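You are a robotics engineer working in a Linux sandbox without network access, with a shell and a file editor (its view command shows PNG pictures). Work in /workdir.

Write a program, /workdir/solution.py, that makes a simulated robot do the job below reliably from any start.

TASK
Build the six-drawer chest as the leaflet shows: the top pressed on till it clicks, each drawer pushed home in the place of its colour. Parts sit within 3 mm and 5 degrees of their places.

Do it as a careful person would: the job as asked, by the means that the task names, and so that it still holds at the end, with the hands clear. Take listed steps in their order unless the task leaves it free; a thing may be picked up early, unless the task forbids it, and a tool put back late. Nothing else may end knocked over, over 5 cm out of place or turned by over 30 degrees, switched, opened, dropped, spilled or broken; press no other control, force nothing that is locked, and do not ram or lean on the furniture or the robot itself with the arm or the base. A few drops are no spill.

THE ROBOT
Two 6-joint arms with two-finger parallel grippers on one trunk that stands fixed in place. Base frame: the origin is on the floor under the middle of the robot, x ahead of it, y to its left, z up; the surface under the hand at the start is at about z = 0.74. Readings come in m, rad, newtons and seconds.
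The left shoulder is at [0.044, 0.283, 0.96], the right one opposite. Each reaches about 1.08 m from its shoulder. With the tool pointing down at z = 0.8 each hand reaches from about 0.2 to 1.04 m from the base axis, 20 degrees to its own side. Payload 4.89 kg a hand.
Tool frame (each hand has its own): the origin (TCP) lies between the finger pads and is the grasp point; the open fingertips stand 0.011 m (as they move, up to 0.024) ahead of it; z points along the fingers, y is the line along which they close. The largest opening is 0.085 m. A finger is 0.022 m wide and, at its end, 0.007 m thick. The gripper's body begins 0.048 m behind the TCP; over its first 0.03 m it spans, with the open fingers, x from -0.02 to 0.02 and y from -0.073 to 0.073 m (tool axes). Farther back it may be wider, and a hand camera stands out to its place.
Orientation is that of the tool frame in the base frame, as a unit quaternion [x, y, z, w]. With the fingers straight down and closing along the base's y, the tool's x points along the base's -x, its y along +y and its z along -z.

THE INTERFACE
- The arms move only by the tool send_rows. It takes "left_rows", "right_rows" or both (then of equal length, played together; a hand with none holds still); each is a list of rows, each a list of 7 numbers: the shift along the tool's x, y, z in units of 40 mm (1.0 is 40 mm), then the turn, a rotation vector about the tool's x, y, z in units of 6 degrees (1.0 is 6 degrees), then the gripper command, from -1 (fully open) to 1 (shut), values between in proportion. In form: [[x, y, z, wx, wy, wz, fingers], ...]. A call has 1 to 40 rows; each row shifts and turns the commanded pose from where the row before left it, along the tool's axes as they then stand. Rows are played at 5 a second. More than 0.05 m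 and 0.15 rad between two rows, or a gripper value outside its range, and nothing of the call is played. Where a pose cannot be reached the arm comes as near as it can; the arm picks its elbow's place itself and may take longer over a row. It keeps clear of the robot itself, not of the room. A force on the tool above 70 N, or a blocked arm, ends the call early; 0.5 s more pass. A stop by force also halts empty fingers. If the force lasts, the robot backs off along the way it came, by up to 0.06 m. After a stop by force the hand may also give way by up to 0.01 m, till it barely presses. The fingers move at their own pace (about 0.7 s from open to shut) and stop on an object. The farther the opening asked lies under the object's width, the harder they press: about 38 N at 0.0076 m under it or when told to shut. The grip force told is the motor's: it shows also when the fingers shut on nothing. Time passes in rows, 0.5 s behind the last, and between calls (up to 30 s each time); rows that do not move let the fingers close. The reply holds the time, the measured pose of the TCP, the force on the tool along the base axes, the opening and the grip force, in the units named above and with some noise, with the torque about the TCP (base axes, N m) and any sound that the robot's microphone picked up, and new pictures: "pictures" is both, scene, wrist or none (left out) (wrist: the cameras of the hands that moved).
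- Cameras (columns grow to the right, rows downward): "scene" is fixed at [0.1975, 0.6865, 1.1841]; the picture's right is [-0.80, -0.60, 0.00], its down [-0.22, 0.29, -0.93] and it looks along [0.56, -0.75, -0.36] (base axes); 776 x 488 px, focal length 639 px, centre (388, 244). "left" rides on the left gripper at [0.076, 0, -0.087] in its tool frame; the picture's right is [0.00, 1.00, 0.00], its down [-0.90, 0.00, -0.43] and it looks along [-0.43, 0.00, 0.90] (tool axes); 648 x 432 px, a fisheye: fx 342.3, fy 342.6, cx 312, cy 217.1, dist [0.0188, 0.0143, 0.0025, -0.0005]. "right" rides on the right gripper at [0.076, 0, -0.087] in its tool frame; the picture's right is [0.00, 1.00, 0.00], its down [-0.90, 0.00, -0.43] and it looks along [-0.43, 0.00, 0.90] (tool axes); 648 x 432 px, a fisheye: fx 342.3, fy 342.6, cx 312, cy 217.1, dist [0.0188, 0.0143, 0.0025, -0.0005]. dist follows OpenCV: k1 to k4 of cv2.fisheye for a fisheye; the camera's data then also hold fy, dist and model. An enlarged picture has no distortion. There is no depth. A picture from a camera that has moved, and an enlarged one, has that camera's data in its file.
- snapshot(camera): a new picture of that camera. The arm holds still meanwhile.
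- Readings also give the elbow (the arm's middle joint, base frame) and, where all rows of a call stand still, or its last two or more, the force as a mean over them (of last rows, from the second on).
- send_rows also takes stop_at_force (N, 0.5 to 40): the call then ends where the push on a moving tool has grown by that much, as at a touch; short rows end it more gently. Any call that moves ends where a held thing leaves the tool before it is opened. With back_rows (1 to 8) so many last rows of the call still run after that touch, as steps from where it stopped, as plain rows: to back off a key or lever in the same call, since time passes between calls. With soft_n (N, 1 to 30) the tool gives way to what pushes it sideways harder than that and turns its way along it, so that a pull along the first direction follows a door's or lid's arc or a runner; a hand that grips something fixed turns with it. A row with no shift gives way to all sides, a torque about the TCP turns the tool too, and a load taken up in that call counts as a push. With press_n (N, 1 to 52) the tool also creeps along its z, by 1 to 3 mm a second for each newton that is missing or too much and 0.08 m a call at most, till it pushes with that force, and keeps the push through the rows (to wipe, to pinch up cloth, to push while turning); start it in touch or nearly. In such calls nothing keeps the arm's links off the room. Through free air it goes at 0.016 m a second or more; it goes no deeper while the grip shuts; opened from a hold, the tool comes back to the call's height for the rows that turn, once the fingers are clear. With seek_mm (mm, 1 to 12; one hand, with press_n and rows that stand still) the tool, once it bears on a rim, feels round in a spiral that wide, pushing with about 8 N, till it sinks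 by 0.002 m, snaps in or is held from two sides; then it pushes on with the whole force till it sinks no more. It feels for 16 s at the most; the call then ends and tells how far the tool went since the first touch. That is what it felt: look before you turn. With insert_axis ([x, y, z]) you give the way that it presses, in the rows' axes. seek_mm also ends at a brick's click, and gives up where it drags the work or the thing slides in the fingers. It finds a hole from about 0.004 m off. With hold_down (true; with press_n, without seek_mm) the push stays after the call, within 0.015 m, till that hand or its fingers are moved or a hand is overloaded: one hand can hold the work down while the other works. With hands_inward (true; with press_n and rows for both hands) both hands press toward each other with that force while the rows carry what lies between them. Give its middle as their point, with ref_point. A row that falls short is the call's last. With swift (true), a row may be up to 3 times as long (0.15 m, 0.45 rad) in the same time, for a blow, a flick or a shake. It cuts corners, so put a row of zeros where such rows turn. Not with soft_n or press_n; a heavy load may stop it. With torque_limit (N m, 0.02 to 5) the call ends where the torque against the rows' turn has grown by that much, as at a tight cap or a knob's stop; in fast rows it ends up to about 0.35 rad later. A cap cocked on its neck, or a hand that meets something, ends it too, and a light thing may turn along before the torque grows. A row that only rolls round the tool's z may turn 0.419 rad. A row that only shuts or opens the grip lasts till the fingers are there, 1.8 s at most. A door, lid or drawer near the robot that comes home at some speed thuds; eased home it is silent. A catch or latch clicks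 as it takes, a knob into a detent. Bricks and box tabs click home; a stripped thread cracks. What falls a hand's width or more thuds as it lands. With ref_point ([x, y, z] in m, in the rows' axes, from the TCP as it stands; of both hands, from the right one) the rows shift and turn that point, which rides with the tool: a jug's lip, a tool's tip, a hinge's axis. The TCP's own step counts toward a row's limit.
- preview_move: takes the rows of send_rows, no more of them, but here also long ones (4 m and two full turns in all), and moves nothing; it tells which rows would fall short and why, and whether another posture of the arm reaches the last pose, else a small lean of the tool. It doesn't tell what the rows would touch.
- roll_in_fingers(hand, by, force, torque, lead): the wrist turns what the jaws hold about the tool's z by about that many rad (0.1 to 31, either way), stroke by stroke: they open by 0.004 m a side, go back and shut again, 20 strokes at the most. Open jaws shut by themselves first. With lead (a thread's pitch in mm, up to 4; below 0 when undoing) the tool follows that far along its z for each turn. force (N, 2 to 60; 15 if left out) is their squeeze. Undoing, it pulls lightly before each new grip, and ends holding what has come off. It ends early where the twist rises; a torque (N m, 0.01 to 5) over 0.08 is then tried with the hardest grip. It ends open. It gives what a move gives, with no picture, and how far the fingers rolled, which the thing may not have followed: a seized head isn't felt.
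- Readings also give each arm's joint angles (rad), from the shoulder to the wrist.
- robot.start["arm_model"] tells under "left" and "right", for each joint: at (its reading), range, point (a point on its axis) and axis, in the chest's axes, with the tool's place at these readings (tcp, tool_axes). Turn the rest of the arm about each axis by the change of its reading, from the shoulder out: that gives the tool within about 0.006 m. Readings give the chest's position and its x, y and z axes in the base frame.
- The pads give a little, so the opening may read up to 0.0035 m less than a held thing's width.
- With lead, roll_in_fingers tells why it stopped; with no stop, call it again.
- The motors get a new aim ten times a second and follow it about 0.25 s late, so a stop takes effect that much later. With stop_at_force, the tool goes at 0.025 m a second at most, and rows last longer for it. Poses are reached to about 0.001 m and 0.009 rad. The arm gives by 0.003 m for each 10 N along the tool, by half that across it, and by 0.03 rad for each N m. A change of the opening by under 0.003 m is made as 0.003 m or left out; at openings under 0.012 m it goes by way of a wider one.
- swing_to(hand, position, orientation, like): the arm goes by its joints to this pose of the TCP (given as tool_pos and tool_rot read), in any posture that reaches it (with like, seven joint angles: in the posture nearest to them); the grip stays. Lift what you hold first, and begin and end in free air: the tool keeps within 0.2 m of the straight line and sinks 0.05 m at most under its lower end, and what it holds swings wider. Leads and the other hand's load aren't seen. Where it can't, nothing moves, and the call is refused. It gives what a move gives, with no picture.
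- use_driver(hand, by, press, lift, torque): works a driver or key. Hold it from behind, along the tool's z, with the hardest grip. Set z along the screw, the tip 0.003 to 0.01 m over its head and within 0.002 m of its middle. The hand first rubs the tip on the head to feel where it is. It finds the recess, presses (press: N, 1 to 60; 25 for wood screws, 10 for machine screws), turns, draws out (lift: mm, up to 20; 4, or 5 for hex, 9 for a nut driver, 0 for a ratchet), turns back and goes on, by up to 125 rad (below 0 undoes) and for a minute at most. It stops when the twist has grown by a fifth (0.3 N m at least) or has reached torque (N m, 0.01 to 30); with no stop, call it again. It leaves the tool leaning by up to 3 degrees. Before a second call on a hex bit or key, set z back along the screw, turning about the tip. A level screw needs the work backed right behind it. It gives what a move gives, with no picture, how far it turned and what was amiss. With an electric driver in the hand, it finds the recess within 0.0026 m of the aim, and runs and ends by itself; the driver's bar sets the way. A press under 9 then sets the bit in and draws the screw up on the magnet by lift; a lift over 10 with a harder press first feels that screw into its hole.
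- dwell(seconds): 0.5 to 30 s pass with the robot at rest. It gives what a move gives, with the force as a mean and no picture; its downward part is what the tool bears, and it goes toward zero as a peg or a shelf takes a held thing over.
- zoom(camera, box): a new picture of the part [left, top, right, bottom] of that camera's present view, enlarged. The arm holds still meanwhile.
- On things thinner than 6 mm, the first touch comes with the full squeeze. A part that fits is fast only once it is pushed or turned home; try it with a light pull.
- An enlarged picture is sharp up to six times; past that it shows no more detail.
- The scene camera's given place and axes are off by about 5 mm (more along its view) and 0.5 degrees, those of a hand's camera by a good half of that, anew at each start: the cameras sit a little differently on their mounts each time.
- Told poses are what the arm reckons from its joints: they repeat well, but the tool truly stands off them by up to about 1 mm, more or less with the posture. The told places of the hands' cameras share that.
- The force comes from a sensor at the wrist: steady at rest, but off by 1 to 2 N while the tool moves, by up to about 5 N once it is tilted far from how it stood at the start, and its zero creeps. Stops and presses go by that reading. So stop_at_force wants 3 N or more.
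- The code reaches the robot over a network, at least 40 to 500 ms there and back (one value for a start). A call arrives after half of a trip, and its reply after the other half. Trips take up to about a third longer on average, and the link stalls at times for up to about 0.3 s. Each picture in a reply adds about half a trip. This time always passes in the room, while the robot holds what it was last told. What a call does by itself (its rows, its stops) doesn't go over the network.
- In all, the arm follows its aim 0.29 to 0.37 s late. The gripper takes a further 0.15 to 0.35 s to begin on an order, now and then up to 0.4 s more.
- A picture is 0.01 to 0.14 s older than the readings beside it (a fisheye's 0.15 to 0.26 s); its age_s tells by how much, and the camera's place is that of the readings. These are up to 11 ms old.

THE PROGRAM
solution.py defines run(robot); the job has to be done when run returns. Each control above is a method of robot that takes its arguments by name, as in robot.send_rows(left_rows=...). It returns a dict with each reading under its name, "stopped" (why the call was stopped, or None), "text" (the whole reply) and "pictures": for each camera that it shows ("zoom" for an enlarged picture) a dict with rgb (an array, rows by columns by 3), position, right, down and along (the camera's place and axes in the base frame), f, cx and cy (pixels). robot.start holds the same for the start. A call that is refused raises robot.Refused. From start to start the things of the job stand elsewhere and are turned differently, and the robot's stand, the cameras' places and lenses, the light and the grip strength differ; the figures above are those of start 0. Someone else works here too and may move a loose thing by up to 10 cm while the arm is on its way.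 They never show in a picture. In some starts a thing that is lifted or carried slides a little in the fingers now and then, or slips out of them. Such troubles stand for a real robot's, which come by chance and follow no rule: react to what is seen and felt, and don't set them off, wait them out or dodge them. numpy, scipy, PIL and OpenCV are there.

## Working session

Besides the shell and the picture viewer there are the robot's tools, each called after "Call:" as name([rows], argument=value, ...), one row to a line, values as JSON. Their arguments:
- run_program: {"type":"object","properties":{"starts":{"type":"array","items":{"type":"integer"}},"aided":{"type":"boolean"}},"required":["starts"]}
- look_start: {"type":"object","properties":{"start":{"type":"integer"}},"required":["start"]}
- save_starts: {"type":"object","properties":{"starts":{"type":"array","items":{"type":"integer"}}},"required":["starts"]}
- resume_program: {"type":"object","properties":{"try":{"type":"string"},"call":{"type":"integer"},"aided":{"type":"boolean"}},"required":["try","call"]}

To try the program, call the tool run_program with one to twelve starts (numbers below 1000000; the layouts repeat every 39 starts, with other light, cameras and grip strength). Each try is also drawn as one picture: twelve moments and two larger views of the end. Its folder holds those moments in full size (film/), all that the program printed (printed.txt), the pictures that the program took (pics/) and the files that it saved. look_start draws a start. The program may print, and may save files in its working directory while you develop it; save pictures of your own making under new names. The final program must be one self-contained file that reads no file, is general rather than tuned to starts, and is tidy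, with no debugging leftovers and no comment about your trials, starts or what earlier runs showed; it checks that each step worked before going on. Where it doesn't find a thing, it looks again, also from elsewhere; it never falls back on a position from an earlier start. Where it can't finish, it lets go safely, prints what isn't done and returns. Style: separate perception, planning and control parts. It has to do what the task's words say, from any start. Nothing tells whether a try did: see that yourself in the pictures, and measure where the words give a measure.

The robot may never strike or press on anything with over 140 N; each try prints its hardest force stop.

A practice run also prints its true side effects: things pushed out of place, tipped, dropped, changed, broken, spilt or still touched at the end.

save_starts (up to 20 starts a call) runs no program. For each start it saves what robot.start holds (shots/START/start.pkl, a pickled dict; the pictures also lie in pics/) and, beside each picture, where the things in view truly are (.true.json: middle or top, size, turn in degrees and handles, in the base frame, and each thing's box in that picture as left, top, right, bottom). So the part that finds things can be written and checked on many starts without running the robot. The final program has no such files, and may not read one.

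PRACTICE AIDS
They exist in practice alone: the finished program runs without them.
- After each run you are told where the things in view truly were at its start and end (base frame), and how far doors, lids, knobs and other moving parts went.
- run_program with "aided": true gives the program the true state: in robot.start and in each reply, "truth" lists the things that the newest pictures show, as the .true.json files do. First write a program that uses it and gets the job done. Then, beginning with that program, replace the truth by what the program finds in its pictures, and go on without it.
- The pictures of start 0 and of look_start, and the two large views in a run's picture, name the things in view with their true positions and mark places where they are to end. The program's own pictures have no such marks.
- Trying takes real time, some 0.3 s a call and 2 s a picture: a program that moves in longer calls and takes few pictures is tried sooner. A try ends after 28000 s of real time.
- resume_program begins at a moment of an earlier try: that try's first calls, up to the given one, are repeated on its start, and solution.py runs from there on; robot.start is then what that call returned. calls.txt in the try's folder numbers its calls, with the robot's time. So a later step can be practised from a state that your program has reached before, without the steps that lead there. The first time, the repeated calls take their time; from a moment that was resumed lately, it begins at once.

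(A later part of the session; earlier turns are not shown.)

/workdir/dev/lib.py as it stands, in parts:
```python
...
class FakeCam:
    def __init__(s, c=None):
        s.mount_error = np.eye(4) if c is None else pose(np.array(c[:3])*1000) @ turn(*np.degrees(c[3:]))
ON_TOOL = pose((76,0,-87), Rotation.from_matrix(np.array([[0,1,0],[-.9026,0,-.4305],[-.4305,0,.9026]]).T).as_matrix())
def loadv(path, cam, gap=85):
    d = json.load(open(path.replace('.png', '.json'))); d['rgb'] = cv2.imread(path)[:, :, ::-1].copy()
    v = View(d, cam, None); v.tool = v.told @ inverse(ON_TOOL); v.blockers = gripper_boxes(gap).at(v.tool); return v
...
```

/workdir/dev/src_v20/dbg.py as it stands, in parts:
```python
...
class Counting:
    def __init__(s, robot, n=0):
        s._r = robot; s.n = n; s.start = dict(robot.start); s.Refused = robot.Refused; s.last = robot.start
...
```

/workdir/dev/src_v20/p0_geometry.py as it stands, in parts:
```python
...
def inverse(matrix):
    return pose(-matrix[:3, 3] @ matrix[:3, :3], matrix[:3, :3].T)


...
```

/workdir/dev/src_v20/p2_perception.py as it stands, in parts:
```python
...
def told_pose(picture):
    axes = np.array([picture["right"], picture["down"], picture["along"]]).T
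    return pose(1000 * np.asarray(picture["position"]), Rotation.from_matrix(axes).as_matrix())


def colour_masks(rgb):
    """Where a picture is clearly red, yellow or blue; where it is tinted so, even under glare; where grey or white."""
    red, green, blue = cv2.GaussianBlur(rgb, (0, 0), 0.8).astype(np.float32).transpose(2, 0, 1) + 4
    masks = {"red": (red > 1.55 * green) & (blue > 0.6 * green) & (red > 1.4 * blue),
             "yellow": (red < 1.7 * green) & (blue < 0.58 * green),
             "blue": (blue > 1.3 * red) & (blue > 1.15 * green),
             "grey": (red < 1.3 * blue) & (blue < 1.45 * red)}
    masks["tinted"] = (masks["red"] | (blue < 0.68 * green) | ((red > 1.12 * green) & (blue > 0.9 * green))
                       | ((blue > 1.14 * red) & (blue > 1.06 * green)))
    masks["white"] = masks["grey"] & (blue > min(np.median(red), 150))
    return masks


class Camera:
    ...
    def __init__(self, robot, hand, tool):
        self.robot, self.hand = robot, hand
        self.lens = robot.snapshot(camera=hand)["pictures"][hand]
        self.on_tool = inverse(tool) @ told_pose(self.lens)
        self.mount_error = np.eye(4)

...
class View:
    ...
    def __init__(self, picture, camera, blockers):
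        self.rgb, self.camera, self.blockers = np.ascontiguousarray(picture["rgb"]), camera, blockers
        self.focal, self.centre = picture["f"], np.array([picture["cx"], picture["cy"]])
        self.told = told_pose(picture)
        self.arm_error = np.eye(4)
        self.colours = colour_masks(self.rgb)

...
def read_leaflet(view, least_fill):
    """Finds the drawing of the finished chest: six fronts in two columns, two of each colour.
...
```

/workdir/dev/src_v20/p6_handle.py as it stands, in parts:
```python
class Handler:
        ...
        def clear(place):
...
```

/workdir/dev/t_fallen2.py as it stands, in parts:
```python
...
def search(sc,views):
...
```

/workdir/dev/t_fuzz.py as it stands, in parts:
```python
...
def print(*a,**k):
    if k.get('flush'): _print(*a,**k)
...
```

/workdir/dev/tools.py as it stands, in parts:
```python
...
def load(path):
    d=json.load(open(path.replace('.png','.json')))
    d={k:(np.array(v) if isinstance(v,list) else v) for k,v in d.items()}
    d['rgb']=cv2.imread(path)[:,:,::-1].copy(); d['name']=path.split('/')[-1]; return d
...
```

View /tmp/m.png

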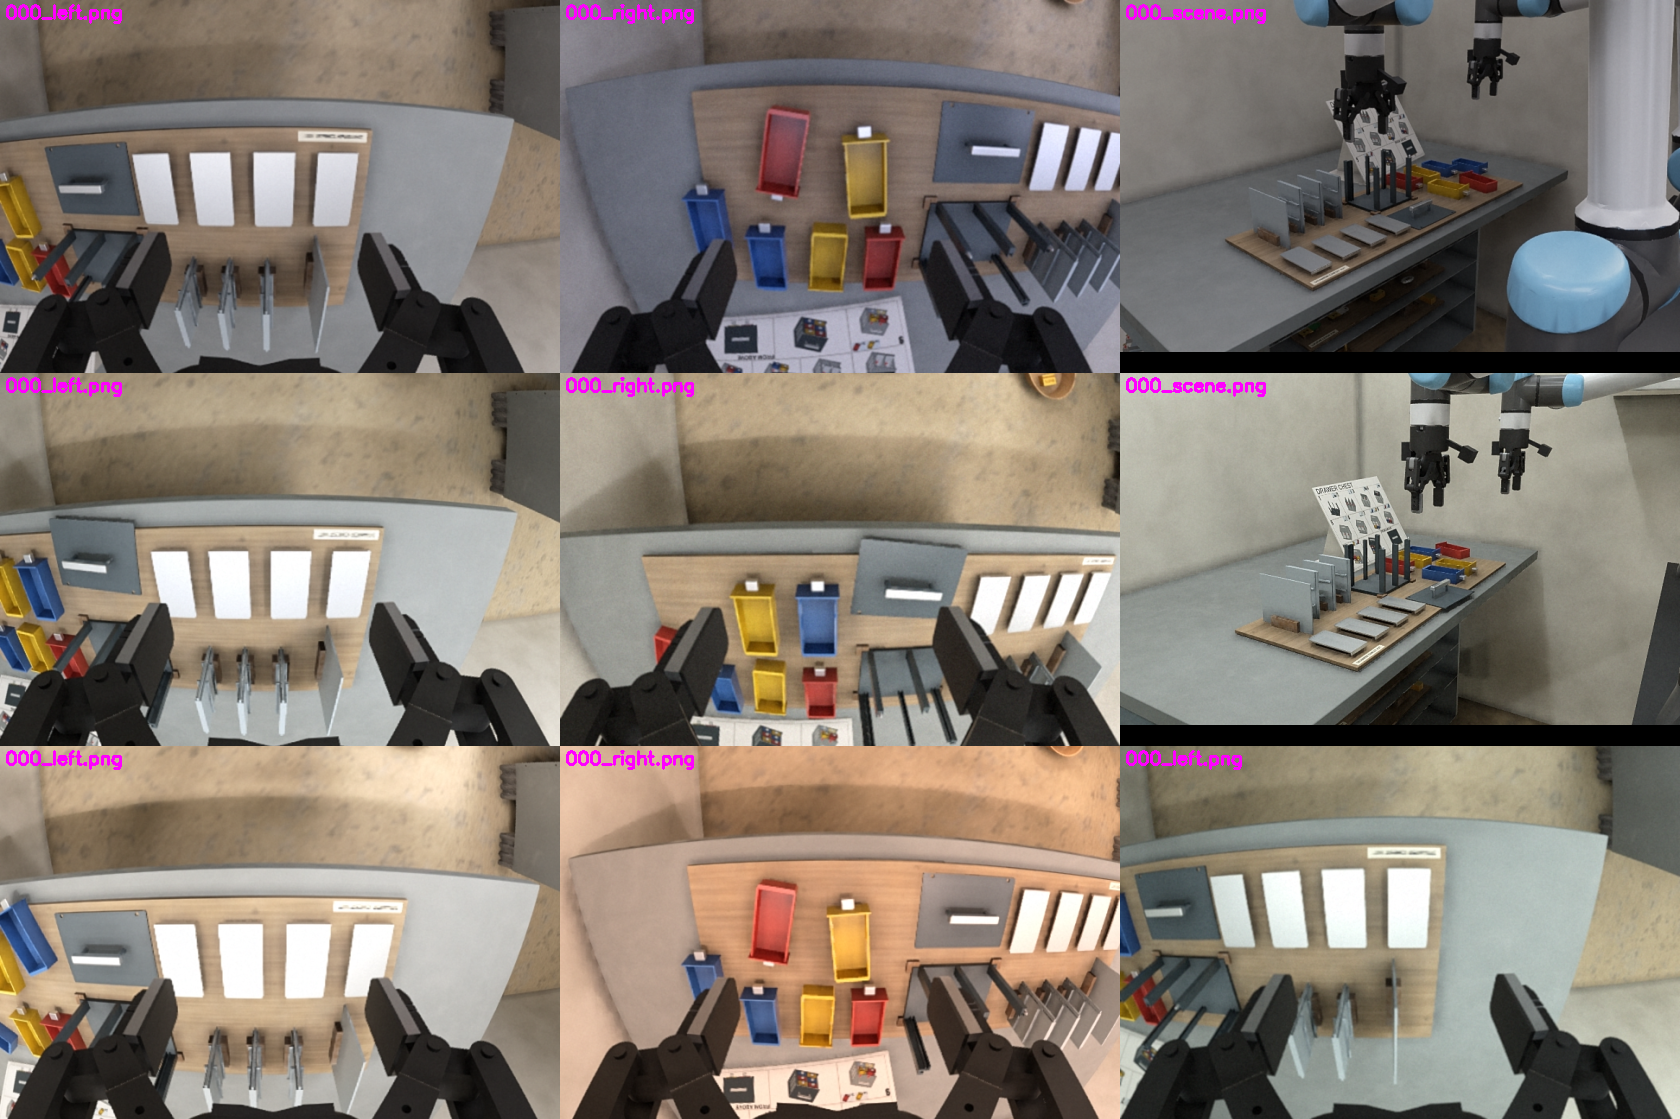

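```bash
cd /workdir && cat > /tmp/wb.py <<'E'
import cv2, numpy as np, glob, json, os, re, pickle
np.set_printoptions(precision=3, suppress=True, linewidth=170)
def hits(d, shape, z=745):
    h,w=shape[:2]
    uv=np.stack(np.meshgrid(np.arange(w)+.5,np.arange(h)+.5),-1).reshape(-1,1,2)
    K=np.array([[d['f'],0,d['cx']],[0,d['fy'],d['cy']],[0,0,1]])
    n=cv2.fisheye.undistortPoints(uv,K,np.array(d['dist']))[:,0]
    R=np.array([d['right'],d['down'],d['along']]).T
    r=np.c_[n,np.ones(len(n))]@R.T; p=np.array(d['position'])*1000
    return (p+r*((z-p[2])/r[:,2])[:,None]).reshape(h,w,3)
def table_cast(rgb,d):
    P=hits(d,rgb.shape); b=cv2.GaussianBlur(rgb,(0,0),1.5).astype(float)
    m=(P[...,0]>590)&(P[...,0]<1080)&(abs(P[...,1])<620)&(b.max(2)<240)&(b.min(2)>70)
    p=b[m][::5]; c=np.log(p[:,[0,2]]/p[:,1:2])
    H,xe,ye=np.histogram2d(c[:,0],c[:,1],bins=80,range=[[-.4,.4],[-.4,.4]])
    H=cv2.GaussianBlur(H,(0,0),1.5)
    pk=np.argwhere((H==cv2.dilate(H,np.ones((7,7))))&(H>0.2*H.max()))
    pk=(pk+.5)*.01-.4
    m=pk[np.argmax(pk[:,1]-pk[:,0])]
    s=np.linalg.norm(c-m,axis=1)<.04
    return np.median(c[s],0)
def dark_cast(rgb,q=12):
    b=cv2.GaussianBlur(rgb,(0,0),1.5).astype(float).reshape(-1,3)
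    v=b.max(1); s=v<np.percentile(v,q)
    m=b[s].mean(0); return np.log(m[[0,2]]/m[1]), m[1]
def mean_cast(rgb):
    m=rgb.reshape(-1,3).mean(0); return np.log(m[[0,2]]/m[1])
def bright_cast(rgb):
    b=cv2.GaussianBlur(rgb,(0,0),1.5).astype(float).reshape(-1,3)
    b=b[b.max(1)<245]; v=b.min(1); s=v>np.percentile(v,90); m=np.median(b[s],0); return np.log(m[[0,2]]/m[1])
if __name__=='__main__':
  seen={}
  for d in sorted(glob.glob('runs/*_start*')):
    n=int(re.search(r'start(\d+)',d).group(1))
    if os.path.exists(d+'/pics/000_left.png') and json.load(open(d+'/pics/000_left.json'))['along'][2]<-.85 and abs(json.load(open(d+'/pics/000_left.json'))['right'][1])>.99: seen[n]=d
  rows=[]
  for n,d in sorted(seen.items()):
    for h in ('left','right'):
        f=f'{d}/pics/000_{h}.png'; rgb=cv2.imread(f)[:,:,::-1]; j=json.load(open(f[:-3]+'json'))
        t=table_cast(rgb,j); k,lev=dark_cast(rgb); rows.append([n,h=='right',*t,*k,*mean_cast(rgb),*bright_cast(rgb),lev])
  rows=np.array(rows); pickle.dump(rows,open('/tmp/rows.pkl','wb'))
  T=rows[:,2:4]; print(len(rows),'table',T.mean(0),T.std(0),T.min(0),T.max(0))
  for name,i in (('dark',4),('mean',6),('bright',8)):
    D=rows[:,i:i+2]-T; print(name,D.mean(0),D.std(0),D.min(0),D.max(0))
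  print(rows[np.argsort(-np.linalg.norm(T-T.mean(0),axis=1))[:14]])
E
python3 /tmp/wb.py
```

```text
172 table [-0.006 -0.047] [0.045 0.048] [-0.146 -0.159] [0.096 0.184]
dark [ 0.069 -0.056] [0.032 0.041] [ 0.002 -0.217] [0.136 0.055]
mean [ 0.093 -0.103] [0.031 0.029] [ 0.053 -0.174] [ 0.179 -0.052]
bright [ 0.041 -0.038] [0.047 0.05 ] [-0.012 -0.187] [0.156 0.061]
[[136.      1.     -0.084   0.184   0.034   0.13    0.063   0.037   0.037   0.072  25.826]
 [ 83.      0.     -0.146   0.032  -0.126  -0.01   -0.069  -0.055  -0.046  -0.076  31.767]
 [ 80.      1.     -0.115   0.046  -0.001  -0.061   0.041  -0.1     0.037  -0.056  33.056]
 [ 90.      1.     -0.096   0.055   0.013  -0.02    0.052  -0.095   0.043  -0.055  44.915]
 [130.      1.      0.061  -0.159   0.143  -0.264   0.143  -0.245   0.081  -0.146  23.803]
 [ 96.      1.     -0.062   0.067   0.053  -0.013   0.08   -0.075   0.038  -0.086  39.322]
 [  4.      1.      0.065  -0.146   0.136  -0.209   0.15   -0.252   0.104  -0.228  35.634]
 [ 24.      1.     -0.104   0.024   0.026  -0.088   0.075  -0.15    0.047  -0.154  27.62 ]
 [ 92.      1.      0.078  -0.134   0.133  -0.163   0.163  -0.235   0.102  -0.175  27.639]
 [127.      1.      0.066  -0.131   0.107  -0.112   0.144  -0.21    0.101  -0.149  28.777]
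 [ 41.      0.      0.046  -0.145   0.12   -0.235   0.126  -0.248   0.058  -0.133  31.302]
 [ 50.      1.     -0.048   0.055   0.075  -0.036   0.102  -0.087   0.101  -0.04   29.191]
 [134.      0.      0.072  -0.115   0.157  -0.208   0.141  -0.202   0.075  -0.106  31.15 ]
 [ 60.      0.      0.071  -0.115   0.158  -0.179   0.153  -0.22    0.118  -0.186  34.426]]
```

```bash
cd /workdir && cat > /tmp/wb2.py <<'E'
exec(open('/tmp/wb.py').read().split("if __name__")[0])
def board_cast(rgb,d):
    P=hits(d,rgb.shape); b=cv2.GaussianBlur(rgb,(0,0),1.5).astype(float)
    m=(P[...,0]>640)&(P[...,0]<920)&(abs(P[...,1]+90)<340)&(b.max(2)<240)&(b.min(2)>45)
    p=b[m][::3]; c=np.log(p[:,[0,2]]/p[:,1:2])
    H,xe,ye=np.histogram2d(c[:,0],c[:,1],bins=120,range=[[-.6,.6],[-.6,.6]])
    H=cv2.GaussianBlur(H,(0,0),2.5)
    pk=np.argwhere((H==cv2.dilate(H,np.ones((9,9))))&(H>0.3*H.max()))
    pk=(pk+.5)*.01-.6
    m=pk[np.argmin(pk[:,1]-pk[:,0])]
    s=np.linalg.norm(c-m,axis=1)<.08
    return np.median(c[s],0)
seen={}
for d in sorted(glob.glob('runs/*_start*')):
    n=int(re.search(r'start(\d+)',d).group(1))
    if os.path.exists(d+'/pics/000_left.png') and json.load(open(d+'/pics/000_left.json'))['along'][2]<-.85 and abs(json.load(open(d+'/pics/000_left.json'))['right'][1])>.99: seen[n]=d
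rows=[]
def med_cast(rgb):
    b=cv2.GaussianBlur(rgb,(0,0),1.5).astype(float).reshape(-1,3)+1; b=b[b.max(1)<245]
    return np.median(np.log(b[:,[0,2]]/b[:,1:2]),0)
for n,d in sorted(seen.items()):
    for h in ('left','right'):
        f=f'{d}/pics/000_{h}.png'; rgb=cv2.imread(f)[:,:,::-1]; j=json.load(open(f[:-3]+'json'))
        k,lev=dark_cast(rgb); rows.append([n,h=='right',*board_cast(rgb,j),*table_cast(rgb,j),*k,*mean_cast(rgb),*med_cast(rgb)])
rows=np.array(rows); pickle.dump((rows,seen),open('/tmp/rows.pkl','wb'))
T=rows[:,2:4]; print(len(rows),'board',T.mean(0),T.std(0),T.min(0),T.max(0))
for name,i in (('table',4),('dark',6),('mean',8),('median',10)):
  for h in (0,1):
    D=(rows[:,i:i+2]-T)[rows[:,1]==h]; print(name,h,D.mean(0),D.std(0),D.min(0),D.max(0))
print('mean',rows[:,8:10].mean(0),rows[:,8:10].std(0))
print(rows[np.argsort(-np.linalg.norm(T-T.mean(0),axis=1))[:14]])
E
python3 /tmp/wb2.py
```

```text
172 board [ 0.173 -0.263] [0.038 0.05 ] [ 0.026 -0.377] [ 0.306 -0.079]
table 0 [-0.166  0.208] [0.011 0.022] [-0.19  0.17] [-0.136  0.312]
table 1 [-0.193  0.225] [0.031 0.03 ] [-0.243  0.172] [-0.14   0.278]
dark 0 [-0.112  0.162] [0.026 0.041] [-0.184  0.095] [-0.057  0.289]
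dark 1 [-0.11  0.16] [0.018 0.028] [-0.171  0.107] [-0.075  0.228]
mean 0 [-0.094  0.119] [0.014 0.024] [-0.124  0.08 ] [-0.064  0.175]
mean 1 [-0.08   0.107] [0.009 0.017] [-0.104  0.074] [-0.059  0.158]
median 0 [-0.092  0.121] [0.024 0.038] [-0.158  0.041] [-0.039  0.199]
median 1 [-0.098  0.128] [0.019 0.026] [-0.14  0.06] [-0.055  0.195]
mean [ 0.087 -0.15 ] [0.037 0.045]
[[136.      1.      0.154  -0.079  -0.084   0.184   0.034   0.13    0.063   0.037   0.031   0.079]
 [ 83.      0.      0.026  -0.168  -0.146   0.032  -0.126  -0.01   -0.069  -0.055  -0.082  -0.048]
 [ 58.      1.      0.306  -0.288   0.096  -0.049   0.23   -0.177   0.22   -0.192   0.223  -0.18 ]
 [ 22.      0.      0.084  -0.163  -0.069   0.024  -0.028  -0.024   0.003  -0.071   0.     -0.065]
 [ 86.      0.      0.097  -0.154  -0.038   0.016  -0.009   0.005   0.034  -0.074   0.05   -0.09 ]
 [ 41.      0.      0.219  -0.377   0.046  -0.145   0.12   -0.235   0.126  -0.248   0.14   -0.263]
 [130.      1.      0.23   -0.372   0.061  -0.159   0.143  -0.264   0.143  -0.245   0.127  -0.235]
 [ 43.      0.      0.214  -0.375   0.027  -0.136   0.069  -0.187   0.091  -0.209   0.078  -0.187]
 [ 14.      0.      0.26   -0.341   0.09   -0.048   0.174  -0.236   0.156  -0.204   0.154  -0.211]
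 [ 63.      1.      0.242  -0.353   0.025  -0.075   0.144  -0.21    0.147  -0.203   0.118  -0.181]
 [ 96.      0.      0.142  -0.159  -0.006   0.011   0.045  -0.006   0.063  -0.072   0.063  -0.054]
 [ 64.      1.      0.098  -0.188  -0.071   0.008  -0.058  -0.008   0.013  -0.077  -0.02   -0.048]
 [ 11.      0.      0.086  -0.209  -0.053  -0.031  -0.005  -0.107   0.019  -0.122   0.018  -0.126]
 [129.      1.      0.14   -0.168  -0.043   0.04   -0.007   0.054   0.054  -0.072   0.051  -0.051]]
```

```bash
cd /workdir && cat > /tmp/lf.py <<'E'
exec(open('/workdir/dev/lib.py').read())
def debug_print(*a): pass
import os
rows,seen=pickle.load(open('/tmp/rows.pkl','rb'))
out=[]
for n,d in seen.items():
    if int(d[5:8])<17: continue
    zs=sorted(glob.glob(d+'/pics/*_zoom.png'))[:20]
    mean=cv2.imread(d+'/pics/000_right.png')[:,:,::-1].mean((0,1))
    for f in zs:
        j=json.load(open(f[:-3]+'json'))
        if j['along'][0]>.55 and abs(j['along'][2]+.7)<.06 and j['position'][2]>1080 and j['position'][1]<-100 and int(f[-12:-9])>35:
            out.append((n,f,mean,j['f']))
pickle.dump(out,open('/tmp/leaf.pkl','wb'))
print(len(out), len({o[0] for o in out}))
print([(o[0],o[1][-12:-9],int(o[3])) for o in out[:30]])
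import collections; print(collections.Counter(collections.Counter(o[0] for o in out).values()))
E
OMP_NUM_THREADS=1 python3 /tmp/lf.py
```

```text
0 0
[]
Counter()
```

```bash
cd /workdir && python3 - <<'E'
import glob,json
for d in ('runs/039_start135','runs/038_start120','runs/029_start80'):
    for f in sorted(glob.glob(d+'/pics/*_zoom.json'))[8:15]:
        j=json.load(open(f)); print(f[5:],j['position'],j['along'],j['f'])
import pickle
rows,seen=pickle.load(open('/tmp/rows.pkl','rb')); print(len(seen), list(seen.items())[:3])
E
```

```text
039_start135/pics/028_zoom.json [0.6266, -0.1186, 1.1233] [0.7171, 0.0047, -0.697] 1056.4
039_start135/pics/049_zoom.json [0.7692, -0.3717, 1.1138] [0.7136, 0.0018, -0.7006] 635.6
039_start135/pics/050_zoom.json [0.7692, -0.3716, 1.1138] [0.7137, 0.0016, -0.7005] 1690.5
039_start135/pics/052_zoom.json [0.7958, -0.273, 1.113] [0.6216, -0.356, -0.6977] 680.0
039_start135/pics/053_zoom.json [0.7958, -0.2731, 1.1129] [0.6217, -0.3559, -0.6977] 1819.8
039_start135/pics/056_zoom.json [0.5776, -0.5008, 1.1738] [0.5813, 0.0013, -0.8137] 576.9
039_start135/pics/058_zoom.json [0.5782, -0.3411, 1.1736] [0.5811, 0.0013, -0.8138] 576.9
038_start120/pics/029_zoom.json [0.6612, -0.1394, 1.087] [0.7127, 0.4116, -0.568] 819.9
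038_start120/pics/051_zoom.json [0.8222, -0.2691, 1.1129] [0.71, 0.0019, -0.7042] 634.5
038_start120/pics/052_zoom.json [0.8222, -0.2691, 1.1129] [0.71, 0.002, -0.7042] 1706.3
038_start120/pics/054_zoom.json [0.848, -0.1707, 1.1127] [0.6178, -0.3558, -0.7013] 681.9
038_start120/pics/055_zoom.json [0.848, -0.1707, 1.1127] [0.6177, -0.3558, -0.7013] 1806.2
038_start120/pics/058_zoom.json [0.5711, -0.3411, 1.1398] [0.6891, -0.1823, -0.7013] 542.6
038_start120/pics/060_zoom.json [0.6298, -0.2397, 1.1732] [0.5818, 0.0001, -0.8134] 576.9
029_start80/pics/029_zoom.json [0.6594, -0.1398, 1.0874] [0.7144, 0.4106, -0.5667] 824.6
029_start80/pics/050_zoom.json [0.8207, -0.2714, 1.1133] [0.7124, 0.0048, -0.7018] 628.2
029_start80/pics/051_zoom.json [0.8207, -0.2714, 1.1133] [0.7125, 0.0047, -0.7016] 1712.4
029_start80/pics/053_zoom.json [0.846, -0.1727, 1.1127] [0.6209, -0.3535, -0.6997] 674.6
029_start80/pics/054_zoom.json [0.846, -0.1728, 1.1127] [0.621, -0.3534, -0.6997] 1824.4
029_start80/pics/057_zoom.json [0.5695, -0.3427, 1.1391] [0.6908, -0.1846, -0.6991] 530.9
029_start80/pics/059_zoom.json [0.6275, -0.241, 1.1733] [0.5831, 0.002, -0.8124] 570.6
86 [(0, 'runs/031_start0'), (1, 'runs/018_start1'), (3, 'runs/031_start3')]
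```

```bash
cd /workdir && sed -i "s/j\['position'\]\[2\]>1080 and j\['position'\]\[1\]<-100/1.1<j['position'][2]<1.125 and j['position'][1]<-.1 and j['position'][0]>.74/" /tmp/lf.py && OMP_NUM_THREADS=1 python3 /tmp/lf.py
cat > /tmp/lf2.py <<'E'
exec(open('/workdir/dev/lib.py').read())
def debug_print(*a): pass
L=pickle.load(open('/tmp/leaf.pkl','rb'))
U=np.array([1.09,1,.86])
close=[o for o in L if o[3]>1200]
ims=[]; allc=[]
for n,f,mean,foc in close[::2]:
    rgb=cv2.imread(f)[:,:,::-1]; g=U/mean; g/=g.min()
    b=np.clip(cv2.GaussianBlur(rgb,(0,0),.8)*g,0,255)+4
    b=b[140:500,140:500].reshape(-1,3); b=b[b.max(1)<170]
    allc.append(np.log(b[:,[0,2]]/b[:,1:2]))
c=np.vstack(allc)
H,_,_=np.histogram2d(c[:,1],c[:,0],bins=200,range=[[-1.5,1.5],[-1.5,1.5]])
im=cv2.applyColorMap(np.uint8(np.clip(np.log1p(H)*22,0,255)),cv2.COLORMAP_JET); im=cv2.resize(im,(900,900),interpolation=0)
for v in np.arange(-1.5,1.5,.25):
    p=int((v+1.5)*300); cv2.line(im,(p,0),(p,899),(255,255,255),1); cv2.line(im,(0,p),(899,p),(255,255,255),1); cv2.putText(im,f'{v:.2f}',(p,12),0,.4,(255,255,255)); cv2.putText(im,f'{v:.2f}',(0,p),0,.4,(255,255,255))
cv2.imwrite('/tmp/m.png',np.hstack([im,cv2.resize(cv2.imread(close[5][1]),(900,900))]))
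E
OMP_NUM_THREADS=1 python3 /tmp/lf2.py
```

```text
307 82
[(0, '049', 641), (0, '050', 1724), (0, '052', 687), (0, '053', 1869), (1, '037', 673), (1, '038', 1850), (3, '050', 630), (3, '051', 1708), (3, '053', 680), (3, '054', 1810), (11, '050', 633), (11, '051', 1712), (11, '053', 684), (11, '054', 1739), (16, '049', 635), (16, '050', 1718), (16, '052', 686), (16, '053', 1888), (2, '050', 642), (2, '051', 1712), (2, '053', 691), (2, '054', 1824), (4, '050', 624), (4, '051', 1712), (4, '053', 674), (4, '054', 1859), (10, '050', 627), (10, '051', 1704), (10, '053', 676), (10, '054', 1861)]
Counter({4: 70, 2: 11, 5: 1})
```

View /tmp/m.png

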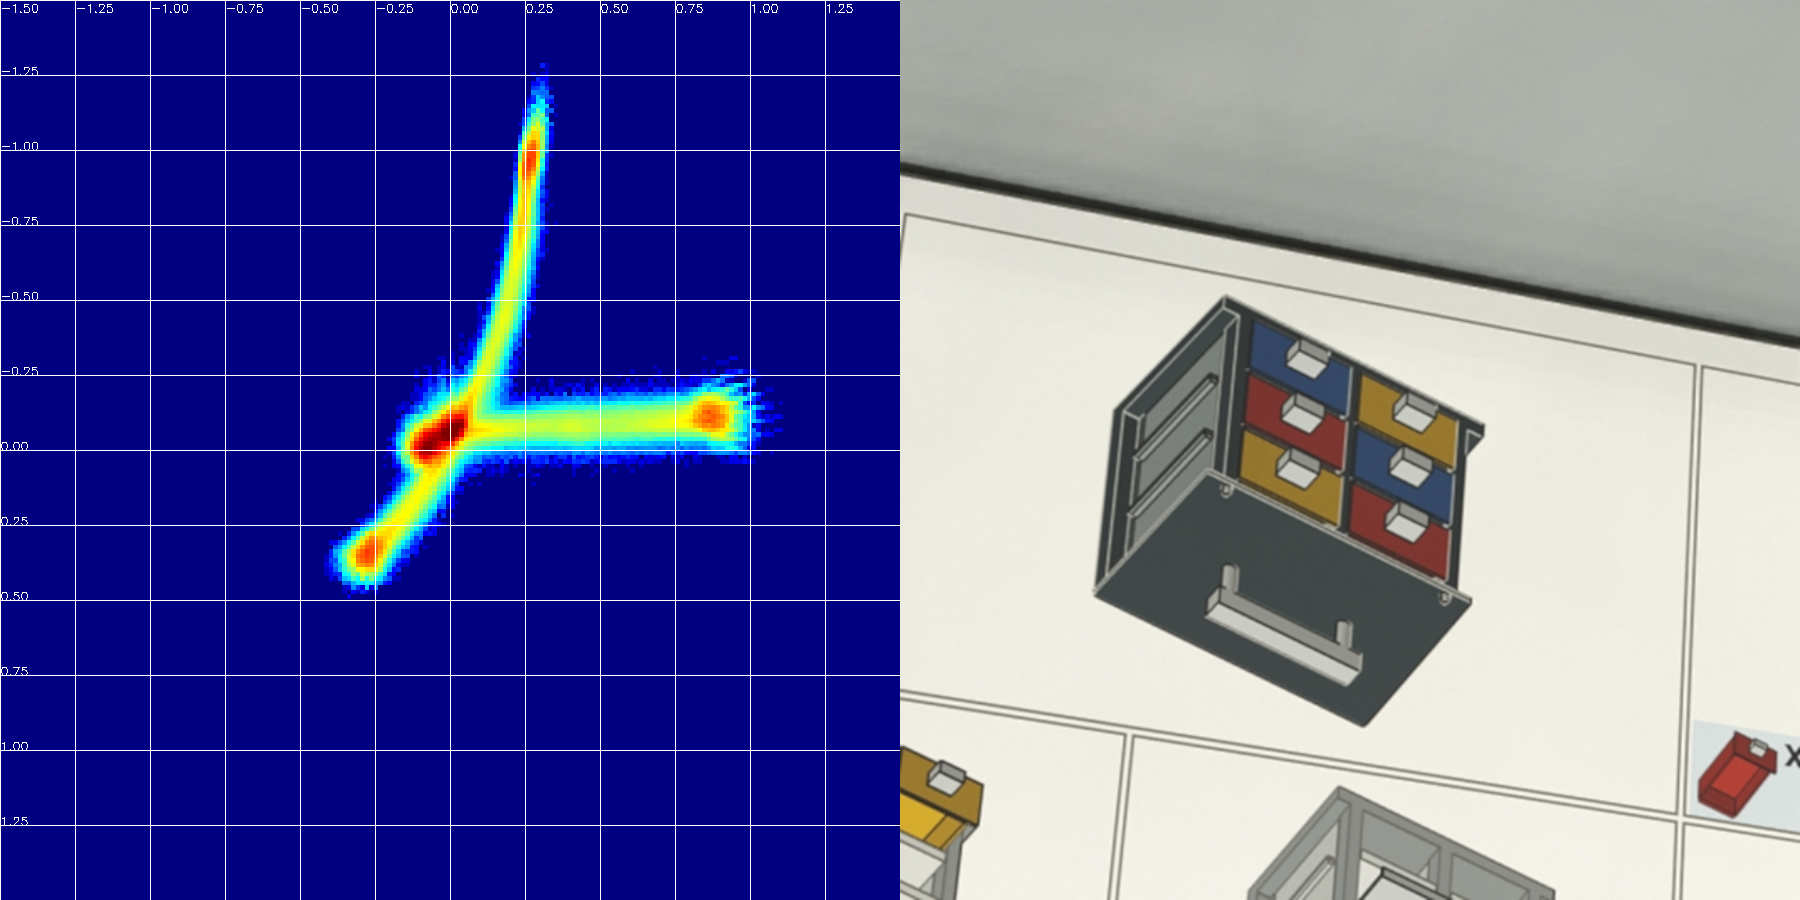

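```bash
cd /workdir && cat dev/edit.py; python3 - <<'E'
import sys; sys.path.insert(0,'dev')
p='src/p2_perception.py'; s=open(p).read()
old='''def colour_masks(rgb):
    """Where a picture is clearly red, yellow or blue; where it is tinted so, even under glare; where grey or white."""
    red, green, blue = cv2.GaussianBlur(rgb, (0, 0), 0.8).astype(np.float32).transpose(2, 0, 1) + 4
'''
new='''def white_balance(rgb):
    """The gains that undo a camera's colour cast, from a wide picture: board, table and floor mix to a warm grey."""
    gains = (1.09, 1, 0.86) / rgb.mean((0, 1))
    return np.float32(gains / gains.min())


def colour_masks(rgb, gains):
    """Where a picture is clearly red, yellow or blue; where it is tinted so, even under glare; where grey or white."""
    red, green, blue = np.minimum(gains * cv2.GaussianBlur(rgb, (0, 0), 0.8), 255).transpose(2, 0, 1) + 4
'''
assert old in s; s=s.replace(old,new)
old='''        self.on_tool = inverse(tool) @ told_pose(self.lens)
'''
new=old+'''        self.gains = white_balance(self.lens["rgb"])
'''
assert old in s; s=s.replace(old,new)
old='colour_masks(self.rgb)'; assert old in s; s=s.replace(old,'colour_masks(self.rgb, camera.gains)')
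open(p,'w').write(s)
p='dev/lib.py'; s=open(p).read()
s=s.replace("    def __init__(s, c=None):\n","    def __init__(s, c=None):\n        s.gains = np.ones(3, np.float32)\n"); open(p,'w').write(s)
E
grep -n "Camera(" src/*.py dev/fake.py; grep -n "mount_error\|camera" src/dbg.py dev/fake.py
cat > /tmp/lf3.py <<'E'
exec(open('/workdir/dev/lib.py').read())
fills=[]
def debug_print(*a):
    fills.append((a[-1],a[-2]))
L=pickle.load(open('/tmp/leaf.pkl','rb'))
truth=[['yellow','blue'],['blue','red'],['red','yellow']]
for label,res in (('none',None),('wb',(0,0)),('wb+blue',(-.03,.07)),('wb+warm',(.04,-.07)),('wb+mag',(.06,.06)),('wb+green',(-.06,-.06))):
    ok={True:[],False:[]}; bad=[]
    for n,f,mean,foc in L:
        cam=FakeCam()
        if res is not None: cam.gains=white_balance(mean[None,None])*np.float32(np.exp([res[0],0,res[1]]))
        fills.clear(); r=read_leaflet(loadv(f,cam),0.3 if foc>1200 else 0.1)
        if r and r[0]==truth: ok[foc>1200].append(max(x[0] for x in fills))
        else: bad.append((n,f[-12:-9],int(foc),r and r[0]))
    print(label,'wide',len(ok[False]),np.percentile(ok[False],[0,5,50]),'close',len(ok[True]),np.percentile(ok[True],[0,5,50]),bad)
E
OMP_NUM_THREADS=1 python3 /tmp/lf3.py
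```

```text
def sub(path, old, new, count=1):
    path='/workdir/src/'+path if not path.startswith('/') else path
    s=open(path).read(); assert s.count(old)>=1, (path, old[:80]); open(path,'w').write(s.replace(old,new,count))
def between(path, first, last, new):
    path='/workdir/src/'+path if not path.startswith('/') else path
    s=open(path).read(); a=s.index(first); b=s.index(last,a) if last else len(s); open(path,'w').write(s[:a]+new+s[b:])
src/p4_control.py:18:        self.camera = Camera(robot, hand, self.tool)
src/dbg.py:44:              arms={h: (a.aim, a.command, a.camera.mount_error, bodies.index(a.held) if a.held else None, a.in_hand, a.grip and (a.grip.tool, a.grip.width, a.grip.opening, a.grip.outward)) for h, a in b.arms.items()})
src/dbg.py:55:        a = b.arms[h]; a.aim, a.command, a.camera.mount_error, a.in_hand = aim, cmd, me, inh
dev/fake.py:8:    def snapshot(s,camera): return s.start
none wide 151 [0.27 0.35 0.48] close 151 [0.33 0.55 0.59] [(136, '050', 636, None), (136, '052', 682, None), (136, '054', 637, None), (136, '057', 637, None), (136, '059', 716, None)]
wb wide 156 [0.38 0.43 0.49] close 151 [0.57 0.58 0.6 ] []
wb+blue wide 156 [0.35 0.37 0.46] close 151 [0.53 0.56 0.59] []
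wb+warm wide 156 [0.31 0.36 0.44] close 151 [0.53 0.55 0.57] []
wb+mag wide 156 [0.27 0.36 0.45] close 151 [0.52 0.56 0.59] []
wb+green wide 156 [0.37 0.41 0.48] close 151 [0.55 0.56 0.59] []
```

Call:
save_starts(starts=[156,157,158,159,160,161,162,163,164,165,166,167,168,169,170,171,172,173,174,175])

```text
shots/156: start.pkl, pics/000_scene.true.json, pics/000_right.true.json, pics/000_left.true.json
shots/157: start.pkl, pics/000_scene.true.json, pics/000_right.true.json, pics/000_left.true.json
shots/158: start.pkl, pics/000_scene.true.json, pics/000_right.true.json, pics/000_left.true.json
shots/159: start.pkl, pics/000_scene.true.json, pics/000_right.true.json, pics/000_left.true.json
shots/160: start.pkl, pics/000_scene.true.json, pics/000_right.true.json, pics/000_left.true.json
shots/161: start.pkl, pics/000_scene.true.json, pics/000_right.true.json, pics/000_left.true.json
shots/162: start.pkl, pics/000_scene.true.json, pics/000_right.true.json, pics/000_left.true.json
shots/163: start.pkl, pics/000_scene.true.json, pics/000_right.true.json, pics/000_left.true.json
shots/164: start.pkl, pics/000_scene.true.json, pics/000_right.true.json, pics/000_left.true.json
shots/165: start.pkl, pics/000_scene.true.json, pics/000_right.true.json, pics/000_left.true.json
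shots/166: start.pkl, pics/000_scene.true.json, pics/000_right.true.json, pics/000_left.true.json
shots/167: start.pkl, pics/000_scene.true.json, pics/000_right.true.json, pics/000_left.true.json
shots/168: start.pkl, pics/000_scene.true.json, pics/000_right.true.json, pics/000_left.true.json
shots/169: start.pkl, pics/000_scene.true.json, pics/000_right.true.json, pics/000_left.true.json
shots/170: start.pkl, pics/000_scene.true.json, pics/000_right.true.json, pics/000_left.true.json
shots/171: start.pkl, pics/000_scene.true.json, pics/000_right.true.json, pics/000_left.true.json
shots/172: start.pkl, pics/000_scene.true.json, pics/000_right.true.json, pics/000_left.true.json
shots/173: start.pkl, pics/000_scene.true.json, pics/000_right.true.json, pics/000_left.true.json
shots/174: start.pkl, pics/000_scene.true.json, pics/000_right.true.json, pics/000_left.true.json
shots/175: start.pkl, pics/000_scene.true.json, pics/000_right.true.json, pics/000_left.true.json
```

```bash
cd /workdir; cat dev/fake.py | head -20; ls shots | tr '\n' ' '; ls shots/156 shots/156/* 2>/dev/null | head
```

```text
"""a kinematic stand-in for the robot, for checking plans offline"""
exec(open('/workdir/dev/lib.py').read())
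class FakeRobot:
    class Refused(Exception): pass
    def __init__(s, start):
        s.start=pickle.load(open(f'/workdir/shots/{start}/start.pkl','rb')); s.n=0; s.t=0; s.last=s.start
        s.T={h:pose(1000*np.array(s.start[h+'_tool_pos']),Rotation.from_quat(s.start[h+'_tool_rot']).as_matrix()) for h in('left','right')}; s.g={'left':-1,'right':-1}
    def snapshot(s,camera): return s.start
    def send_rows(s,pictures=None,**k):
        s.n+=1
        for h in s.T:
            for r in k.get(h+'_rows',[]):
                assert np.linalg.norm(r[:3])*40<=50 and np.linalg.norm(r[3:6])*6<=8.59, r
                s.T[h]=s.T[h]@pose(np.array(r[:3])*40)@turn(*np.array(r[3:6])*6); s.g[h]=r[6]; s.t+=.2
        s.t+=.7; o=dict(stopped=None,text='time:',time=s.t)
        for h,T in s.T.items(): o.update({h+'_tool_pos':T[:3,3]/1000,h+'_tool_rot':Rotation.from_matrix(T[:3,:3]).as_quat(),h+'_ft_force':[0,0,0],h+'_ft_torque':[0,0,0],h+'_finger_gap':.0426*(1-s.g[h])})
        return o
def true_scene(start):
    th={}
    for t in json.load(open(f'/workdir/shots/{start}/pics/000_scene.true.json'))['things']: th[tuple(t['centre'])]=t
0 1 10 11 12 13 14 15 156 157 158 159 16 160 161 162 163 164 165 166 167 168 169 17 170 171 172 173 174 175 18 19 2 3 4 5 6 7 8 9 shots/156/start.pkl

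shots/156:
pics
start.pkl

shots/156/pics:
000_left.json
000_left.png
000_left.true.json
```

Call:
save_starts(starts=[176,177,178,179,180,181,182,183,184,195,196,197,198,199,200,201,202,203,204,205])

```text
shots/176: start.pkl, pics/000_scene.true.json, pics/000_right.true.json, pics/000_left.true.json
shots/177: start.pkl, pics/000_scene.true.json, pics/000_right.true.json, pics/000_left.true.json
shots/178: start.pkl, pics/000_scene.true.json, pics/000_right.true.json, pics/000_left.true.json
shots/179: start.pkl, pics/000_scene.true.json, pics/000_right.true.json, pics/000_left.true.json
shots/180: start.pkl, pics/000_scene.true.json, pics/000_right.true.json, pics/000_left.true.json
shots/181: start.pkl, pics/000_scene.true.json, pics/000_right.true.json, pics/000_left.true.json
shots/182: start.pkl, pics/000_scene.true.json, pics/000_right.true.json, pics/000_left.true.json
shots/183: start.pkl, pics/000_scene.true.json, pics/000_right.true.json, pics/000_left.true.json
shots/184: start.pkl, pics/000_scene.true.json, pics/000_right.true.json, pics/000_left.true.json
shots/195: start.pkl, pics/000_scene.true.json, pics/000_right.true.json, pics/000_left.true.json
shots/196: start.pkl, pics/000_scene.true.json, pics/000_right.true.json, pics/000_left.true.json
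shots/197: start.pkl, pics/000_scene.true.json, pics/000_right.true.json, pics/000_left.true.json
shots/198: start.pkl, pics/000_scene.true.json, pics/000_right.true.json, pics/000_left.true.json
shots/199: start.pkl, pics/000_scene.true.json, pics/000_right.true.json, pics/000_left.true.json
shots/200: start.pkl, pics/000_scene.true.json, pics/000_right.true.json, pics/000_left.true.json
shots/201: start.pkl, pics/000_scene.true.json, pics/000_right.true.json, pics/000_left.true.json
shots/202: start.pkl, pics/000_scene.true.json, pics/000_right.true.json, pics/000_left.true.json
shots/203: start.pkl, pics/000_scene.true.json, pics/000_right.true.json, pics/000_left.true.json
shots/204: start.pkl, pics/000_scene.true.json, pics/000_right.true.json, pics/000_left.true.json
shots/205: start.pkl, pics/000_scene.true.json, pics/000_right.true.json, pics/000_left.true.json
```

Call:
save_starts(starts=[390000,390001,390002,390003,390004,390005,390006,390007,390008,390009,390010,390011,390012,390013,390014,390015,390016,390017,390018,390019])

```text
shots/390000: start.pkl, pics/000_scene.true.json, pics/000_right.true.json, pics/000_left.true.json
shots/390001: start.pkl, pics/000_scene.true.json, pics/000_right.true.json, pics/000_left.true.json
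shots/390002: start.pkl, pics/000_scene.true.json, pics/000_right.true.json, pics/000_left.true.json
shots/390003: start.pkl, pics/000_scene.true.json, pics/000_right.true.json, pics/000_left.true.json
shots/390004: start.pkl, pics/000_scene.true.json, pics/000_right.true.json, pics/000_left.true.json
shots/390005: start.pkl, pics/000_scene.true.json, pics/000_right.true.json, pics/000_left.true.json
shots/390006: start.pkl, pics/000_scene.true.json, pics/000_right.true.json, pics/000_left.true.json
shots/390007: start.pkl, pics/000_scene.true.json, pics/000_right.true.json, pics/000_left.true.json
shots/390008: start.pkl, pics/000_scene.true.json, pics/000_right.true.json, pics/000_left.true.json
shots/390009: start.pkl, pics/000_scene.true.json, pics/000_right.true.json, pics/000_left.true.json
shots/390010: start.pkl, pics/000_scene.true.json, pics/000_right.true.json, pics/000_left.true.json
shots/390011: start.pkl, pics/000_scene.true.json, pics/000_right.true.json, pics/000_left.true.json
shots/390012: start.pkl, pics/000_scene.true.json, pics/000_right.true.json, pics/000_left.true.json
shots/390013: start.pkl, pics/000_scene.true.json, pics/000_right.true.json, pics/000_left.true.json
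shots/390014: start.pkl, pics/000_scene.true.json, pics/000_right.true.json, pics/000_left.true.json
shots/390015: start.pkl, pics/000_scene.true.json, pics/000_right.true.json, pics/000_left.true.json
shots/390016: start.pkl, pics/000_scene.true.json, pics/000_right.true.json, pics/000_left.true.json
shots/390017: start.pkl, pics/000_scene.true.json, pics/000_right.true.json, pics/000_left.true.json
shots/390018: start.pkl, pics/000_scene.true.json, pics/000_right.true.json, pics/000_left.true.json
shots/390019: start.pkl, pics/000_scene.true.json, pics/000_right.true.json, pics/000_left.true.json
```

Call:
save_starts(starts=[390020,390021,390022,390023,390024,390025,390026,390027,390028,780000,780001,780002,780003,780004,780005,780006,780007,780008,780009,780010])

```text
shots/390020: start.pkl, pics/000_scene.true.json, pics/000_right.true.json, pics/000_left.true.json
shots/390021: start.pkl, pics/000_scene.true.json, pics/000_right.true.json, pics/000_left.true.json
shots/390022: start.pkl, pics/000_scene.true.json, pics/000_right.true.json, pics/000_left.true.json
shots/390023: start.pkl, pics/000_scene.true.json, pics/000_right.true.json, pics/000_left.true.json
shots/390024: start.pkl, pics/000_scene.true.json, pics/000_right.true.json, pics/000_left.true.json
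shots/390025: start.pkl, pics/000_scene.true.json, pics/000_right.true.json, pics/000_left.true.json
shots/390026: start.pkl, pics/000_scene.true.json, pics/000_right.true.json, pics/000_left.true.json
shots/390027: start.pkl, pics/000_scene.true.json, pics/000_right.true.json, pics/000_left.true.json
shots/390028: start.pkl, pics/000_scene.true.json, pics/000_right.true.json, pics/000_left.true.json
shots/780000: start.pkl, pics/000_scene.true.json, pics/000_right.true.json, pics/000_left.true.json
shots/780001: start.pkl, pics/000_scene.true.json, pics/000_right.true.json, pics/000_left.true.json
shots/780002: start.pkl, pics/000_scene.true.json, pics/000_right.true.json, pics/000_left.true.json
shots/780003: start.pkl, pics/000_scene.true.json, pics/000_right.true.json, pics/000_left.true.json
shots/780004: start.pkl, pics/000_scene.true.json, pics/000_right.true.json, pics/000_left.true.json
shots/780005: start.pkl, pics/000_scene.true.json, pics/000_right.true.json, pics/000_left.true.json
shots/780006: start.pkl, pics/000_scene.true.json, pics/000_right.true.json, pics/000_left.true.json
shots/780007: start.pkl, pics/000_scene.true.json, pics/000_right.true.json, pics/000_left.true.json
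shots/780008: start.pkl, pics/000_scene.true.json, pics/000_right.true.json, pics/000_left.true.json
shots/780009: start.pkl, pics/000_scene.true.json, pics/000_right.true.json, pics/000_left.true.json
shots/780010: start.pkl, pics/000_scene.true.json, pics/000_right.true.json, pics/000_left.true.json
```

Call:
save_starts(starts=[780011,780012,780013,780014,780015,780016,780017,780018,780019,780020,780021,780022,780023,780024,780025,780026,780027,780028,206,207])

```text
shots/780011: start.pkl, pics/000_scene.true.json, pics/000_right.true.json, pics/000_left.true.json
shots/780012: start.pkl, pics/000_scene.true.json, pics/000_right.true.json, pics/000_left.true.json
shots/780013: start.pkl, pics/000_scene.true.json, pics/000_right.true.json, pics/000_left.true.json
shots/780014: start.pkl, pics/000_scene.true.json, pics/000_right.true.json, pics/000_left.true.json
shots/780015: start.pkl, pics/000_scene.true.json, pics/000_right.true.json, pics/000_left.true.json
shots/780016: start.pkl, pics/000_scene.true.json, pics/000_right.true.json, pics/000_left.true.json
shots/780017: start.pkl, pics/000_scene.true.json, pics/000_right.true.json, pics/000_left.true.json
shots/780018: start.pkl, pics/000_scene.true.json, pics/000_right.true.json, pics/000_left.true.json
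shots/780019: start.pkl, pics/000_scene.true.json, pics/000_right.true.json, pics/000_left.true.json
shots/780020: start.pkl, pics/000_scene.true.json, pics/000_right.true.json, pics/000_left.true.json
shots/780021: start.pkl, pics/000_scene.true.json, pics/000_right.true.json, pics/000_left.true.json
shots/780022: start.pkl, pics/000_scene.true.json, pics/000_right.true.json, pics/000_left.true.json
shots/780023: start.pkl, pics/000_scene.true.json, pics/000_right.true.json, pics/000_left.true.json
shots/780024: start.pkl, pics/000_scene.true.json, pics/000_right.true.json, pics/000_left.true.json
shots/780025: start.pkl, pics/000_scene.true.json, pics/000_right.true.json, pics/000_left.true.json
shots/780026: start.pkl, pics/000_scene.true.json, pics/000_right.true.json, pics/000_left.true.json
shots/780027: start.pkl, pics/000_scene.true.json, pics/000_right.true.json, pics/000_left.true.json
shots/780028: start.pkl, pics/000_scene.true.json, pics/000_right.true.json, pics/000_left.true.json
shots/206: start.pkl, pics/000_scene.true.json, pics/000_right.true.json, pics/000_left.true.json
shots/207: start.pkl, pics/000_scene.true.json, pics/000_right.true.json, pics/000_left.true.json
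```

```bash
cd /workdir; cat > /tmp/ex.py <<'E'
import cv2, numpy as np, glob, pickle, os
np.set_printoptions(precision=2, suppress=True, linewidth=170)
rows,seen=pickle.load(open('/tmp/rows.pkl','rb'))
def stats(f):
    rgb=cv2.imread(f)[:,:,::-1].astype(np.float32); m=rgb.mean((0,1)); g=rgb.mean(2)
    lap=cv2.filter2D(g,-1,np.array([[1,-2,1],[-2,4,-2],[1,-2,1]])/6.)
    hp=g-cv2.GaussianBlur(g,(0,0),1.5); mid=(g>60)&(g<220)
    noise=np.median(abs(hp[mid]))*1.48
    s=lambda b:np.percentile(np.hypot(*np.gradient(cv2.GaussianBlur(g,(0,0),b))),99.5)
    return [np.log(m[0]/m[1]),np.log(m[2]/m[1]),m[1],100*(rgb.min(2)>250).mean(),noise/np.sqrt(m[1]/128),s(.5)/s(2)]
R=[]
for n,d in [*seen.items(),*((int(x[6:]),x) for x in glob.glob('shots/*') if int(x[6:])>150)]:
    for h in (0,1): R.append([n,d.startswith('runs'),h,*stats(f'{d}/pics/000_{("left","right")[h]}.png')])
R=np.array(R); old=R[R[:,1]==1]; new=R[R[:,1]==0]
for i,name in enumerate(('r/g','b/g','bright','clipped','noise','sharp')):
    c=3+i; o=np.argsort(new[:,c]); f=lambda r:f'{int(r[0])}{"LR"[int(r[2])]}:{r[c]:.2f}'
    print(name,'tried',np.percentile(old[:,c],[0,5,50,95,100]),'| low',[f(r) for r in new[o[:4]]],'high',[f(r) for r in new[o[::-1][:4]]])
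E
python3 /tmp/ex.py
```

```text
r/g tried [-0.07  0.03  0.08  0.14  0.22] | low ['390026R:-0.18', '197L:-0.08', '390010L:-0.00', '175R:-0.00'] high ['390010R:0.21', '780003R:0.18', '390008L:0.18', '196R:0.18']
b/g tried [-0.25 -0.22 -0.15 -0.07  0.04] | low ['390005L:-0.26', '183R:-0.25', '390023R:-0.24', '780003R:-0.23'] high ['780022L:-0.03', '390026R:-0.03', '197L:-0.04', '390018L:-0.05']
bright tried [ 84.92  98.22 118.58 145.35 173.18] | low ['390012L:70.73', '390021R:83.73', '184R:84.39', '390024R:89.62'] high ['390000L:158.37', '780022L:157.41', '390015L:156.33', '203L:155.01']
clipped tried [0.   0.   0.   3.55 5.57] | low ['780027R:0.00', '780027L:0.00', '780028R:0.00', '780028L:0.00'] high ['390004L:6.20', '160L:6.14', '780022L:5.79', '780009L:5.65']
noise tried [0.95 1.09 1.65 2.74 3.01] | low ['162L:1.00', '780009L:1.07', '780014L:1.08', '780004L:1.08'] high ['390021R:3.19', '780028R:2.85', '158L:2.84', '780000L:2.82']
sharp tried [1.67 1.71 1.97 2.21 2.28] | low ['780007R:1.63', '390017L:1.64', '207R:1.65', '165L:1.66'] high ['390027R:2.30', '780022L:2.28', '174R:2.28', '780015R:2.27']
```

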